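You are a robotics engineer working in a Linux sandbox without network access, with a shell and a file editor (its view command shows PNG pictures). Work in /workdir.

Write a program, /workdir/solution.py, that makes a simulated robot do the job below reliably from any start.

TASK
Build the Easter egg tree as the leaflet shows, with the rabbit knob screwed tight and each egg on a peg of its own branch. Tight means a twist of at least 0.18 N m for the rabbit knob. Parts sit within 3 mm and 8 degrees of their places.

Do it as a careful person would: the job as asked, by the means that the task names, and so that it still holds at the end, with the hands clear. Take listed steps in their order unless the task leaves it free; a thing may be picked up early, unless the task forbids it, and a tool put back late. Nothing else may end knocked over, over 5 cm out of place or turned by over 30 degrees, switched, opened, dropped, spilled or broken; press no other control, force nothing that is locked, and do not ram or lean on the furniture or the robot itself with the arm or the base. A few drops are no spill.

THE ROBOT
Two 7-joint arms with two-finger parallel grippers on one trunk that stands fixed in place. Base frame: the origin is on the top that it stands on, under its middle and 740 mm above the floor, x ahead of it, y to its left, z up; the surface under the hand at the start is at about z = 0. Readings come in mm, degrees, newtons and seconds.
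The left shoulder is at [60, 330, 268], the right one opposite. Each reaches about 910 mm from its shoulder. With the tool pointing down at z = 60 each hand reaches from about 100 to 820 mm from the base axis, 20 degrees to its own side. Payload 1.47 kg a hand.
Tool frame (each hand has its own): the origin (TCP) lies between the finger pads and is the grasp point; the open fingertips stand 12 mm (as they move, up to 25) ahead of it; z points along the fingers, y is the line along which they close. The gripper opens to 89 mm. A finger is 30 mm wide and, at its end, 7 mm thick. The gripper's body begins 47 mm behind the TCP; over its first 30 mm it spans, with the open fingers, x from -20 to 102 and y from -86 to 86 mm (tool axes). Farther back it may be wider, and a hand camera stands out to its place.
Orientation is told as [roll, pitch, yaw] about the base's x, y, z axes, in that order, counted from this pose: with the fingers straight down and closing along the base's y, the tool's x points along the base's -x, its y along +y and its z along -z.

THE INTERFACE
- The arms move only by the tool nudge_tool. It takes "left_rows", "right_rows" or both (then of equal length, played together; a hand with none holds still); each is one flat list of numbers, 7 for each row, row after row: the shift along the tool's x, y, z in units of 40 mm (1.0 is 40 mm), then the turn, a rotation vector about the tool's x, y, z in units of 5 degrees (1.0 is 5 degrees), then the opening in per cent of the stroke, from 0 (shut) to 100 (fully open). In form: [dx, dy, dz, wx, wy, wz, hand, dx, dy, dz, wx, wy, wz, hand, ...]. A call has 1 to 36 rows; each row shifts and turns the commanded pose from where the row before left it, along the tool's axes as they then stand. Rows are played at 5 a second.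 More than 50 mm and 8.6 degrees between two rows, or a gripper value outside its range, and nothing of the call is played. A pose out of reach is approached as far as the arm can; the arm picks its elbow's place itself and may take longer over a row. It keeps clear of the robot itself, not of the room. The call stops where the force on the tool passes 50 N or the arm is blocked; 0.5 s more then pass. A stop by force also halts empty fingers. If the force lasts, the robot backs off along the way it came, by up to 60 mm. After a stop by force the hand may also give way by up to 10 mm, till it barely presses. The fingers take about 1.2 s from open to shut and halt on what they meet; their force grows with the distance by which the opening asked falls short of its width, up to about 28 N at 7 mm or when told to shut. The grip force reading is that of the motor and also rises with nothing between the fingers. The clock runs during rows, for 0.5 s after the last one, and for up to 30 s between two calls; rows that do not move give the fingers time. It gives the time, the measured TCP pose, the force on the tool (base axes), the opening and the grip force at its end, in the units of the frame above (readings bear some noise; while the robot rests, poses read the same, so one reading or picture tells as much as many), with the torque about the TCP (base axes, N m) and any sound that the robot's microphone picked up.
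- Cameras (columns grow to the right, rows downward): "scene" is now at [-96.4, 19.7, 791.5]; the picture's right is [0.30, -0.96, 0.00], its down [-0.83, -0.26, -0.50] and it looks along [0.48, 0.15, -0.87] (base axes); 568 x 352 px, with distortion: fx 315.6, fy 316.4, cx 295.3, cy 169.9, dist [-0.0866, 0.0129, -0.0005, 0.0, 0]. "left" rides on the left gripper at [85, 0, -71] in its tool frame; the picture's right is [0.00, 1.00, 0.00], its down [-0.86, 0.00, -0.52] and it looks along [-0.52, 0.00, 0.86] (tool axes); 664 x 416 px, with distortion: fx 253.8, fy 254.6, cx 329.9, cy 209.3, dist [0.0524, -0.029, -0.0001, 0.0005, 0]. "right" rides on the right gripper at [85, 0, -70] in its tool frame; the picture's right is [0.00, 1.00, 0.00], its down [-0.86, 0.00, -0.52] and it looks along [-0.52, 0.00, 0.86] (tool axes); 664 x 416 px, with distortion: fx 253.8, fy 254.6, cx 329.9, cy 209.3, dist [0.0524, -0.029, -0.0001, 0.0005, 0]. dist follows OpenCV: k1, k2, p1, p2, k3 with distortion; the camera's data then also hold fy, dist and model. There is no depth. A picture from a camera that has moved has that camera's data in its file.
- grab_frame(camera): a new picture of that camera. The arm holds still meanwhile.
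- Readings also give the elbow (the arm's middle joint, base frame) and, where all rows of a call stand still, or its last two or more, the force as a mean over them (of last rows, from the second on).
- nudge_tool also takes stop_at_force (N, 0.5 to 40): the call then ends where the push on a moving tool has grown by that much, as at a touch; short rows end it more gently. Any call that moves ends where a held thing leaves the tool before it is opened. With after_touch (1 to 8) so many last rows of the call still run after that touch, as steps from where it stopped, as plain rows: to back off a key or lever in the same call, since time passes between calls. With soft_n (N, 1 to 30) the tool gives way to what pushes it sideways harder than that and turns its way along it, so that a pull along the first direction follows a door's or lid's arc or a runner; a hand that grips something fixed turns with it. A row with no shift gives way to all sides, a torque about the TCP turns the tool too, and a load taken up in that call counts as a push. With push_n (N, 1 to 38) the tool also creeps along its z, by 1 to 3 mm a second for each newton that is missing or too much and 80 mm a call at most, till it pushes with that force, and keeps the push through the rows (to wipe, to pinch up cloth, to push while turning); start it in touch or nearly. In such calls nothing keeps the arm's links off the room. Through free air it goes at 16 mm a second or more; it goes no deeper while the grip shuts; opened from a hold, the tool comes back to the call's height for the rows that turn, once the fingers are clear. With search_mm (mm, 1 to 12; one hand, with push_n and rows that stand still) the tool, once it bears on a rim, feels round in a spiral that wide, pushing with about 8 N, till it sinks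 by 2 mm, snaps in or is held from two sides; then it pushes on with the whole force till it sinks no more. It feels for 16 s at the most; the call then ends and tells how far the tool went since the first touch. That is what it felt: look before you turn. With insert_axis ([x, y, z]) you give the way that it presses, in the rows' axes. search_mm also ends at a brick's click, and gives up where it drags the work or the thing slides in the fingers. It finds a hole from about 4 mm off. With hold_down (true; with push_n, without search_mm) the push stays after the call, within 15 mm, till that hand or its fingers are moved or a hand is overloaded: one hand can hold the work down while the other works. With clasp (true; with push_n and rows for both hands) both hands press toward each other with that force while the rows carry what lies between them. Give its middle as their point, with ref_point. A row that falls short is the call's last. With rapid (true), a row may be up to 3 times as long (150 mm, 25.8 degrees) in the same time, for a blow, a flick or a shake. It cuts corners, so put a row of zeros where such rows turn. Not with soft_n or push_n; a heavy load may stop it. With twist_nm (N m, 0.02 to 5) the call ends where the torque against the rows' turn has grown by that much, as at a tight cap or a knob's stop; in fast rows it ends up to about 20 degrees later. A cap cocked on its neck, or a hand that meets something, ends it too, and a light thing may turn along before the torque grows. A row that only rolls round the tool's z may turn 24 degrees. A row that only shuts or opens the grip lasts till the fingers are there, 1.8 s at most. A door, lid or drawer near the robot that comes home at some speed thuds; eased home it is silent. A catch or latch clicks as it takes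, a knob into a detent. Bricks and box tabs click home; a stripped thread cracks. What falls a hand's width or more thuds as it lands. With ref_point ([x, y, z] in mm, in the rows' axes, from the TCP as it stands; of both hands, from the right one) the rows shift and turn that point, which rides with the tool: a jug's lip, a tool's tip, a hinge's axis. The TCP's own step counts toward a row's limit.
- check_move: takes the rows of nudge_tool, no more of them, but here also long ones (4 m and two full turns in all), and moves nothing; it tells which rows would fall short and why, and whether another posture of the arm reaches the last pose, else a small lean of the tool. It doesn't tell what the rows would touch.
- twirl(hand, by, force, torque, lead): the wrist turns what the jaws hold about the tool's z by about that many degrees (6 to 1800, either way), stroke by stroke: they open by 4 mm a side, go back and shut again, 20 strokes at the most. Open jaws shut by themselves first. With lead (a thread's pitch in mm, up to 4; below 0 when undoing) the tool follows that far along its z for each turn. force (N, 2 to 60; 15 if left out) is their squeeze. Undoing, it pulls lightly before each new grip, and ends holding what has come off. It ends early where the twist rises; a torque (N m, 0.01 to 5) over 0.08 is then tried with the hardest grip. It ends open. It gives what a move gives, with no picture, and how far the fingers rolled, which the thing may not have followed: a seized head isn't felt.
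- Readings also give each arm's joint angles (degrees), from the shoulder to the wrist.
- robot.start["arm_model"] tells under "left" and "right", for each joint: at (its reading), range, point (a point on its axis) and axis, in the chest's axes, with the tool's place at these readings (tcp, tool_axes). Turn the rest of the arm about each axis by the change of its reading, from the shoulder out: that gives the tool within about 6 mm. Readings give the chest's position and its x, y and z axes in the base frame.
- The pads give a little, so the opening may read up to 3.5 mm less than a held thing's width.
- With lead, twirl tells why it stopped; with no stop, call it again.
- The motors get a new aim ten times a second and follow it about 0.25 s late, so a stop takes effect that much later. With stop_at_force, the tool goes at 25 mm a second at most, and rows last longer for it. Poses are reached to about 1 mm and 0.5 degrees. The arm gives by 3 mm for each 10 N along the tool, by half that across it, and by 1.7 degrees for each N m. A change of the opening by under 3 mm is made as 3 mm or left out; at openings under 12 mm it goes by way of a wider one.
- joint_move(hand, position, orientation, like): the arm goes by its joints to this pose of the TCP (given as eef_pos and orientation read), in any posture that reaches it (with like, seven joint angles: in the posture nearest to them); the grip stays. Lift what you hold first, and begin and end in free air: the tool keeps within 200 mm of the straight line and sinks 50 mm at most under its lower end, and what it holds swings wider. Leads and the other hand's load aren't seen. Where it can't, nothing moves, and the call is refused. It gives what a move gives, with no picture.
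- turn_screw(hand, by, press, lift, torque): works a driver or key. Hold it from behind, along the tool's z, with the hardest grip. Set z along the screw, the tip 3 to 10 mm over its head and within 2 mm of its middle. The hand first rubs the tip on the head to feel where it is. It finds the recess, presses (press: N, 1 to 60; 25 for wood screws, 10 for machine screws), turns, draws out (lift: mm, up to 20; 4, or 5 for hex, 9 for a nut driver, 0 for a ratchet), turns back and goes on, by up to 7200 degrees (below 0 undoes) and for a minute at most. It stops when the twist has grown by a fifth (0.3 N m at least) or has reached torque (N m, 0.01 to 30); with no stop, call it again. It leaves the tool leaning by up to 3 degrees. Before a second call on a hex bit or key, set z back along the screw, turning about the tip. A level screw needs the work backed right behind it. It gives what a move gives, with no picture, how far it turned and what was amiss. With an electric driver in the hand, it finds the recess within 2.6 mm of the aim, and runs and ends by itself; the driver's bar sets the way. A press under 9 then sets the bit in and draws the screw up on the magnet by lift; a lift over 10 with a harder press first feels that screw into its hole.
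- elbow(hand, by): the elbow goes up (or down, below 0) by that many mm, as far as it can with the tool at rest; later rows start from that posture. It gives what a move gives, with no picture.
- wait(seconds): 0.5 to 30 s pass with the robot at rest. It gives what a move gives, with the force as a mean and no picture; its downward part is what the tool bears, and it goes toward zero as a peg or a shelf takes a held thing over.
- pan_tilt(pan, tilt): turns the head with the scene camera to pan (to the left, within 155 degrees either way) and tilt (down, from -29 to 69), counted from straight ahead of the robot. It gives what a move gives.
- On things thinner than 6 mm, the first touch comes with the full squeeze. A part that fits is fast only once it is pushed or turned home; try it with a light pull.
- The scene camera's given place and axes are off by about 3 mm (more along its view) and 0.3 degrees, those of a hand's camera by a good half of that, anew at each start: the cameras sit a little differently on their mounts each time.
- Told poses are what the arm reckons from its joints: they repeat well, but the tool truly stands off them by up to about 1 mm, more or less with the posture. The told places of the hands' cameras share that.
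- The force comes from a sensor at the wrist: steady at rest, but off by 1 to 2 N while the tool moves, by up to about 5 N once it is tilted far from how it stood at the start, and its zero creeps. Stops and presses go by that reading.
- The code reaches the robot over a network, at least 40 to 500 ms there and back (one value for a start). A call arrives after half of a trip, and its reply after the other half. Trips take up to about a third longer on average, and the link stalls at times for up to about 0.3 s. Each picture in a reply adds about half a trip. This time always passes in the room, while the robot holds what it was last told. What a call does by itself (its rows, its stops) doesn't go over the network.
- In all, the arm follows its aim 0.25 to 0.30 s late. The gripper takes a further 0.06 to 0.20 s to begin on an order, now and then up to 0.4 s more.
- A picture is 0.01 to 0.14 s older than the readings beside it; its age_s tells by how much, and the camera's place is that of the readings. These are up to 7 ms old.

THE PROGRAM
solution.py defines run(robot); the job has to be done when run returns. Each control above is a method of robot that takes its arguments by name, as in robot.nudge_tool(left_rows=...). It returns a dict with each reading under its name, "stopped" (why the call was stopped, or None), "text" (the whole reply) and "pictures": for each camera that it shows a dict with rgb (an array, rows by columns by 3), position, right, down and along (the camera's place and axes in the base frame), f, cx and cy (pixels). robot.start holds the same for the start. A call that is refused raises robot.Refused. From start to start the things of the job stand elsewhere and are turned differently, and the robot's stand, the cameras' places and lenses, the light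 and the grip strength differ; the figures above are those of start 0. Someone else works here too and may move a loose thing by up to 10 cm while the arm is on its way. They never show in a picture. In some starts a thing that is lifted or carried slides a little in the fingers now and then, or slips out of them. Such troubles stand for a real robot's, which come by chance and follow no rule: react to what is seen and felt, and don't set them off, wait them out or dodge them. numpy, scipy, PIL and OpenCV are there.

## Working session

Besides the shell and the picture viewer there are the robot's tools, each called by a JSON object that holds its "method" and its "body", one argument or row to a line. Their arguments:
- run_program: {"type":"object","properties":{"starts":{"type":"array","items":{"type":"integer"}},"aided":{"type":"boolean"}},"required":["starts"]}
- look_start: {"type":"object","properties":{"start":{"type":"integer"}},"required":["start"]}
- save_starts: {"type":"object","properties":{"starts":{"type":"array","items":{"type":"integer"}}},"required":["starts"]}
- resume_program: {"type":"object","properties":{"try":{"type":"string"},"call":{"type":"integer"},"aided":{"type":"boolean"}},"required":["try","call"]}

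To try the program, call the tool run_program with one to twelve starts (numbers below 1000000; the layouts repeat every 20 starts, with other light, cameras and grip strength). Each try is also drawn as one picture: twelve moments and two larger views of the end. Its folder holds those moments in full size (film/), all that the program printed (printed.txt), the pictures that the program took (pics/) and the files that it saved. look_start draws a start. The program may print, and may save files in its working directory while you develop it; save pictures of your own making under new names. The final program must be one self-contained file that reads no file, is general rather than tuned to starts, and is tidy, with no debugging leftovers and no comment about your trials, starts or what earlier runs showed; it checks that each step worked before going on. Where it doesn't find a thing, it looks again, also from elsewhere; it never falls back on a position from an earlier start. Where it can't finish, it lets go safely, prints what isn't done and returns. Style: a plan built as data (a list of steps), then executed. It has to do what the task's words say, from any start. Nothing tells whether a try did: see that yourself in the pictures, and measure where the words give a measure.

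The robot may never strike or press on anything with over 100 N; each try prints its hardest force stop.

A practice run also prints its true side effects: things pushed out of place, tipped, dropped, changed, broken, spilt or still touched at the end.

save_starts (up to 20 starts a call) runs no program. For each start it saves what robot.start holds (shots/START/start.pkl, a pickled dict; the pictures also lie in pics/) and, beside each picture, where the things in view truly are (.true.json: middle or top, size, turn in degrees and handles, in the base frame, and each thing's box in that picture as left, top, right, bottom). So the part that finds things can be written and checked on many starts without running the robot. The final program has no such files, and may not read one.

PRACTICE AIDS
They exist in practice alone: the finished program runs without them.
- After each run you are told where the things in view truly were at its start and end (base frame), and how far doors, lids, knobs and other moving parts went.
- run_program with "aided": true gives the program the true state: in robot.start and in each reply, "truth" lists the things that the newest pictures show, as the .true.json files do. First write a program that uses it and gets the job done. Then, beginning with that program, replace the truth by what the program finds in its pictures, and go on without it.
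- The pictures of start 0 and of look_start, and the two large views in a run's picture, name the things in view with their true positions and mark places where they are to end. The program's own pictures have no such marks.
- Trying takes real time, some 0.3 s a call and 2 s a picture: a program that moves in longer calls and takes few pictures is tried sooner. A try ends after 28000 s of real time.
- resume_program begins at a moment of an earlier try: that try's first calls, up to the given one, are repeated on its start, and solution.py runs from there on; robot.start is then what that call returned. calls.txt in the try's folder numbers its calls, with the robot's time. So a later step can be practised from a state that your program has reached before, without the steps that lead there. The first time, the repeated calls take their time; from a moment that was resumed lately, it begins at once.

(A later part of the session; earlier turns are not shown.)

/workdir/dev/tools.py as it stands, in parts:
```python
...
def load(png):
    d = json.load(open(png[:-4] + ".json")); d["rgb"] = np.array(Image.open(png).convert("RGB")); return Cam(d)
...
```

```bash
cd /workdir/dev; python3 - <<'E'
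import pickle,glob
for i in range(20):
    st=pickle.load(open(f'../shots/{i}/start.pkl','rb'));print(i,st['left_eef_pos'],st['left_orientation'],st['right_eef_pos'],st['right_orientation'],st['head pan, tilt'])
for f in sorted(glob.glob('../runs/014_start0/v2[2-5]*.pkl')):
    d=pickle.load(open(f,'rb'));print(f,[(t['name'],t['centre'],t['tilt'],t['foot_top_z']) for t in d['truth'] if 'yellow' in t['name']])
E
grep -n "refine\|load " ../runs/014_start0/log.txt | cut -c1-230 | head -40;grep -n "refine\|load " ../runs/013_start0/log.txt | cut -c1-230
```

```text
0 [352.8, 170.1, 356.6] [0.0, 0.0, 0.0] [422.1, -188.5, 310.5] [0.0, 0.0, 0.1] [17.2, 60.1]
1 [462.7, -15.1, 252.2] [0.0, 0.0, 0.0] [407.4, -493.6, 286.0] [0.0, 0.0, 0.0] [-4.4, 57.2]
2 [378.7, 100.0, 292.3] [0.0, 0.0, 0.0] [368.4, -280.3, 323.6] [0.0, -0.2, 0.2] [11.6, 62.6]
3 [422.9, 188.0, 271.8] [0.0, 0.0, 0.0] [361.5, -150.6, 310.9] [0.0, 0.1, 0.0] [5.3, 62.8]
4 [441.0, 140.2, 260.3] [0.0, 0.0, 0.0] [398.5, -235.3, 291.8] [0.0, 0.0, 0.0] [7.4, 57.1]
5 [450.7, 103.7, 255.2] [0.0, 0.0, -0.1] [380.5, -263.0, 331.0] [0.0, 0.0, 0.0] [-4.6, 58.3]
6 [378.4, 101.2, 344.4] [0.1, -0.1, -0.2] [374.6, -272.5, 309.6] [0.1, -0.2, -0.1] [4.1, 61.7]
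7 [427.9, 176.3, 274.8] [0.0, 0.0, 0.0] [445.6, -126.2, 266.7] [0.0, 0.0, -0.1] [-0.2, 57.8]
8 [350.4, 174.3, 353.3] [0.0, 0.0, 0.0] [451.0, -103.3, 283.5] [0.2, 0.0, -0.4] [11.2, 60.8]
9 [455.1, -84.1, 284.0] [0.0, 0.0, 0.0] [433.6, -329.9, 283.6] [0.0, 0.0, 0.0] [1.3, 62.7]
10 [460.7, 41.9, 229.2] [0.0, 0.0, 0.0] [383.3, -259.1, 313.6] [0.1, -0.1, 0.0] [8.5, 65.4]
11 [418.6, 195.8, 318.2] [0.0, 0.1, 0.0] [436.0, -156.1, 268.9] [0.0, 0.0, -0.1] [20.1, 61.2]
12 [462.4, -25.7, 313.2] [0.0, 0.0, 0.0] [457.4, -477.4, 353.9] [-0.1, -0.1, -0.1] [-11.7, 57.8]
13 [506.4, 32.7, 258.1] [0.0, 0.0, 0.0] [465.8, -467.0, 340.7] [-0.1, -0.1, 0.0] [4.5, 63.7]
14 [445.3, 126.3, 262.1] [0.0, 0.0, 0.0] [440.1, -250.4, 260.6] [0.0, 0.0, -0.1] [14.2, 60.4]
15 [425.9, 181.3, 273.5] [0.1, -0.2, -0.3] [415.9, -203.4, 310.7] [0.0, 0.0, 0.0] [7.4, 61.6]
16 [496.9, -25.4, 298.1] [0.0, 0.0, 0.0] [186.7, -709.5, 287.7] [0.0, 0.0, 0.1] [-16.6, 58.9]
17 [381.7, 88.9, 330.9] [0.0, 0.0, 0.0] [517.4, -315.5, 266.7] [0.0, 0.0, -0.1] [15.2, 58.4]
18 [388.7, -49.6, 331.6] [0.0, 0.0, 0.0] [384.2, -512.8, 282.7] [0.0, -0.1, -0.1] [-18.1, 59.2]
19 [427.5, 177.8, 259.8] [0.0, 0.0, -0.1] [469.5, -277.9, 259.4] [0.0, 0.0, 0.0] [9.8, 59.3]
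../runs/014_start0/v220.pkl [('yellow peg egg', [319.0, -158.0, 25.0], 0, [0.0, 50.0]), ('yellow peg egg', [517.0, 221.0, 25.0], 0, [0.0, 50.0])]
../runs/014_start0/v226.pkl [('yellow peg egg', [406.0, 64.0, 209.0], 0, [184.0, 234.0]), ('yellow peg egg', [517.0, 221.0, 25.0], 0, [0.0, 50.0])]
../runs/014_start0/v234.pkl [('yellow peg egg', [443.0, -58.0, 18.0], 95, [-11.0, 47.0]), ('yellow peg egg', [517.0, 221.0, 25.0], 0, [0.0, 50.0])]
../runs/014_start0/v240.pkl [('yellow peg egg', [443.0, -58.0, 18.0], 95, [-11.0, 47.0]), ('yellow peg egg', [517.0, 221.0, 25.0], 0, [0.0, 50.0])]
../runs/014_start0/v249.pkl [('yellow peg egg', [443.0, -58.0, 18.0], 95, [-11.0, 47.0]), ('yellow peg egg', [517.0, 221.0, 25.0], 0, [0.0, 50.0])]
../runs/014_start0/v255.pkl [('yellow peg egg', [443.0, -58.0, 18.0], 95, [-11.0, 47.0]), ('yellow peg egg', [517.0, 221.0, 25.0], 0, [0.0, 50.0])]
22:   load True [   9.8    -0.11   37.61 -179.79   34.93    0.14] support 0.61 n=18 moved [-0.88  0.11 -0.94 -0.02 -0.03  0.  ]
50:   load True [  1.19   0.01  30.83 179.81  -0.05  -0.1 ] support 0.77 n=26 moved [ 0.92 -0.   -0.73  0.01  0.05  0.  ]
51:   refine foot [414.08 141.68   0.     0.     0.    83.72] was [414.27 142.3    0.     0.     0.    83.51] support 0.95 n=73 raw [413.98 141.74  -0.49   0.03  -0.02  83.72]
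85:   load False [ -4.3    0.    35.78 179.84 -11.9   -0.16] support 0.50 n=34 moved [0. 0. 0. 0. 0. 0.]
86:   refine foot [412.84 140.22   0.     0.     0.    83.29] was [414.08 141.68   0.     0.     0.    83.72] support 0.99 n=100 raw [412.86 139.99  -0.18  -0.01   0.07  83.29]
87:   refine longest branch None was [412.84 140.22  40.     0.     0.    83.29] support 0.00 n=0 raw [412.84 140.22  40.     0.     0.    83.29]
117:   load True [  1.01  -0.04  35.94 180.    -0.05  -0.21] support 0.95 n=42 moved [-0.13  0.04  0.36  0.1   0.15  0.01]
118:   refine foot [413.72 139.32   0.     0.     0.    83.23] was [412.84 140.22   0.     0.     0.    83.29] support 0.99 n=68 raw [413.74 139.77  -0.36   0.01  -0.13  83.23]
119:   refine longest branch [413.6  140.02  40.     0.     0.    83.04] was [413.72 139.32  40.     0.     0.    83.23] support 0.75 n=44 raw [413.59 139.95  40.14   0.     0.16  83.04]
150:   load True [  3.78   0.12  36.77 179.99   9.37   0.07] support 0.90 n=42 moved [ 0.7  -0.11 -0.48  0.07  0.53  0.01]
151:   refine foot [411.68 139.67   0.     0.     0.    83.52] was [413.72 139.32   0.     0.     0.    83.23] support 0.99 n=94 raw [412.11 139.76  -0.49  -0.12  -0.04  83.52]
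152:   refine long branch [412.14 139.93  88.     0.     0.   173.  ] was [411.68 139.67  88.     0.     0.   173.52] support 0.75 n=56 raw [412.11 139.98  88.05  -0.11  -0.09 173.  ]
183:   load True [  0.77  -0.    35.76 179.98   0.42  -0.  ] support 0.69 n=42 moved [ 0.74  0.    0.25 -0.02 -0.72  0.  ]
184:   refine foot [413.09 140.69   0.     0.     0.    83.26] was [411.68 139.67   0.     0.     0.    83.52] support 0.93 n=81 raw [413.04 140.69  -0.13   0.01  -0.    83.26]
185:   refine long branch [412.65 141.03  88.     0.     0.   172.82] was [413.56 140.94  88.     0.     0.   172.74] support 0.88 n=48 raw [412.64 141.05  87.95  -0.03  -0.04 172.82]
215:   load True [ -1.72  -0.02  39.7  179.92  -0.24   0.09] support 0.62 n=45 moved [-1.65  0.02 -3.59  0.02  0.44  0.01]
216:   refine foot [412.83 139.8    0.     0.     0.    83.32] was [413.09 140.69   0.     0.     0.    83.26] support 0.96 n=54 raw [412.86 139.76  -0.12  -0.01   0.01  83.32]
217:   refine short branch [412.93 139.95 136.     0.     0.    83.08] was [412.83 139.8  136.     0.     0.    83.32] support 0.87 n=95 raw [413.04 139.9  135.23  -0.27   0.1   83.08]
247:   load True [  1.18  -0.17  38.3  179.97  -0.78  -0.  ] support 0.76 n=37 moved [ 0.96  0.17 -2.1  -0.03  0.88  0.  ]
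248:   refine foot [413.95 140.48   0.     0.     0.    83.29] was [412.83 139.8    0.     0.     0.    83.32] support 0.99 n=91 raw [413.79 140.17  -0.19   0.04   0.1   83.29]
249:   refine short branch [413.73 140.62 136.     0.     0.    83.34] was [414.06 140.64 136.     0.     0.    83.05] support 0.63 n=41 raw [413.76 140.65 135.91  -0.06  -0.07  83.34]
279:   load True [   0.32    0.06   36.56 -179.95    0.72   -0.19] support 0.74 n=39 moved [ 0.45 -0.06 -0.26 -0.04 -0.52 -0.01]
280:   refine foot [413.11 140.09   0.     0.     0.    83.39] was [413.95 140.48   0.     0.     0.    83.29] support 1.00 n=62 raw [413.05 140.07  -0.3    0.02   0.01  83.39]
281:   refine shortest branch [412.43 140.01 184.     0.     0.   173.11] was [413.11 140.09 184.     0.     0.   173.39] support 0.88 n=123 raw [412.36 140.03 183.52  -0.03  -0.15 173.11]
312:   load True [  -0.12    0.17   36.61 -180.     -0.5     0.01] support 0.94 n=47 moved [ 0.05 -0.17 -0.11  0.    0.6  -0.01]
313:   refine foot [411.67 140.2    0.     0.     0.    83.41] was [413.11 140.09   0.     0.     0.    83.39] support 1.00 n=70 raw [411.6  140.26  -0.66   0.02  -0.02  83.41]
314:   refine shortest branch [412.29 139.79 184.     0.     0.   173.1 ] was [410.98 140.12 184.     0.     0.   173.13] support 0.75 n=48 raw [412.22 139.81 183.75  -0.04  -0.16 173.1 ]
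27:   load True [-74.02  -0.22  27.31 179.94   0.26   0.2 ] support 0.89 n=175 moved [ 1.89  0.22 -0.01 -0.06 -0.26  0.04]
28:   refine foot [414.38 141.59   0.     0.     0.    83.79] was [413.25 141.59   0.     0.     0.    83.85] support 1.00 n=101 raw [414.41 141.62   0.06  -0.01  -0.01  83.79]
59:   load True [ 16.13  -0.02  32.42 179.54  42.66  -0.46] support 0.79 n=76 moved [ 1.36  0.01 -1.17 -0.24 -1.76  0.  ]
60:   refine foot [414.1  141.85   0.     0.     0.    83.84] was [414.38 141.59   0.     0.     0.    83.79] support 0.92 n=150 raw [413.69 142.15  -0.37   0.13  -0.08  83.84]
91:   load True [-74.28  -0.21  27.19 179.96   0.3    0.18] support 0.96 n=147 moved [ 1.37  0.21 -0.36  0.06 -0.2  -0.01]
92:   refine foot [413.95 142.1    0.     0.     0.    83.74] was [414.1  141.85   0.     0.     0.    83.84] support 1.00 n=98 raw [413.99 142.15  -0.48  -0.01  -0.02  83.74]
131:   load True [ 15.21   0.03  33.48 179.85  42.76   0.05] support 0.81 n=75 moved [-0.17 -0.03 -1.13 -0.11 -1.66 -0.  ]
132:   refine foot [414.14 142.16   0.     0.     0.    83.7 ] was [413.95 142.1    0.     0.     0.    83.74] support 0.95 n=153 raw [413.89 141.67  -0.51   0.06   0.15  83.7 ]
163:   load True [ -40.55   -0.09   27.85 -179.83   -0.04    0.06] support 0.84 n=166 moved [ 1.63  0.09 -0.05  0.07  0.04 -0.24]
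164:   refine foot [413.97 141.41   0.     0.     0.    83.75] was [414.14 142.16   0.     0.     0.    83.7 ] support 1.00 n=91 raw [413.97 141.48  -0.02   0.    -0.02  83.75]
195:   load True [ 14.83   0.16  31.96 179.97  40.29  -0.18] support 0.89 n=92 moved [ 1.53 -0.17 -0.36  0.01  0.61  0.  ]
196:   refine foot [413.07 142.35   0.     0.     0.    84.  ] was [413.97 141.41   0.     0.     0.    83.75] support 0.82 n=89 raw [413.23 141.95  -0.04  -0.06   0.11  84.  ]
227:   load True [  1.19   0.05  27.38 179.94  -0.12   0.27] support 0.89 n=213 moved [ 1.1  -0.04 -0.28 -0.06  0.22  0.03]
228:   refine foot [414.27 142.3    0.     0.     0.    83.51] was [413.07 142.35   0.     0.     0.    84.  ] support 0.93 n=69 raw [414.21 142.3   -0.28   0.02   0.    83.51]
259:   load False [  10.29    0.     36.68 -179.75   35.3     0.35] support 0.47 n=17 moved [0. 0. 0. 0. 0. 0.]
```

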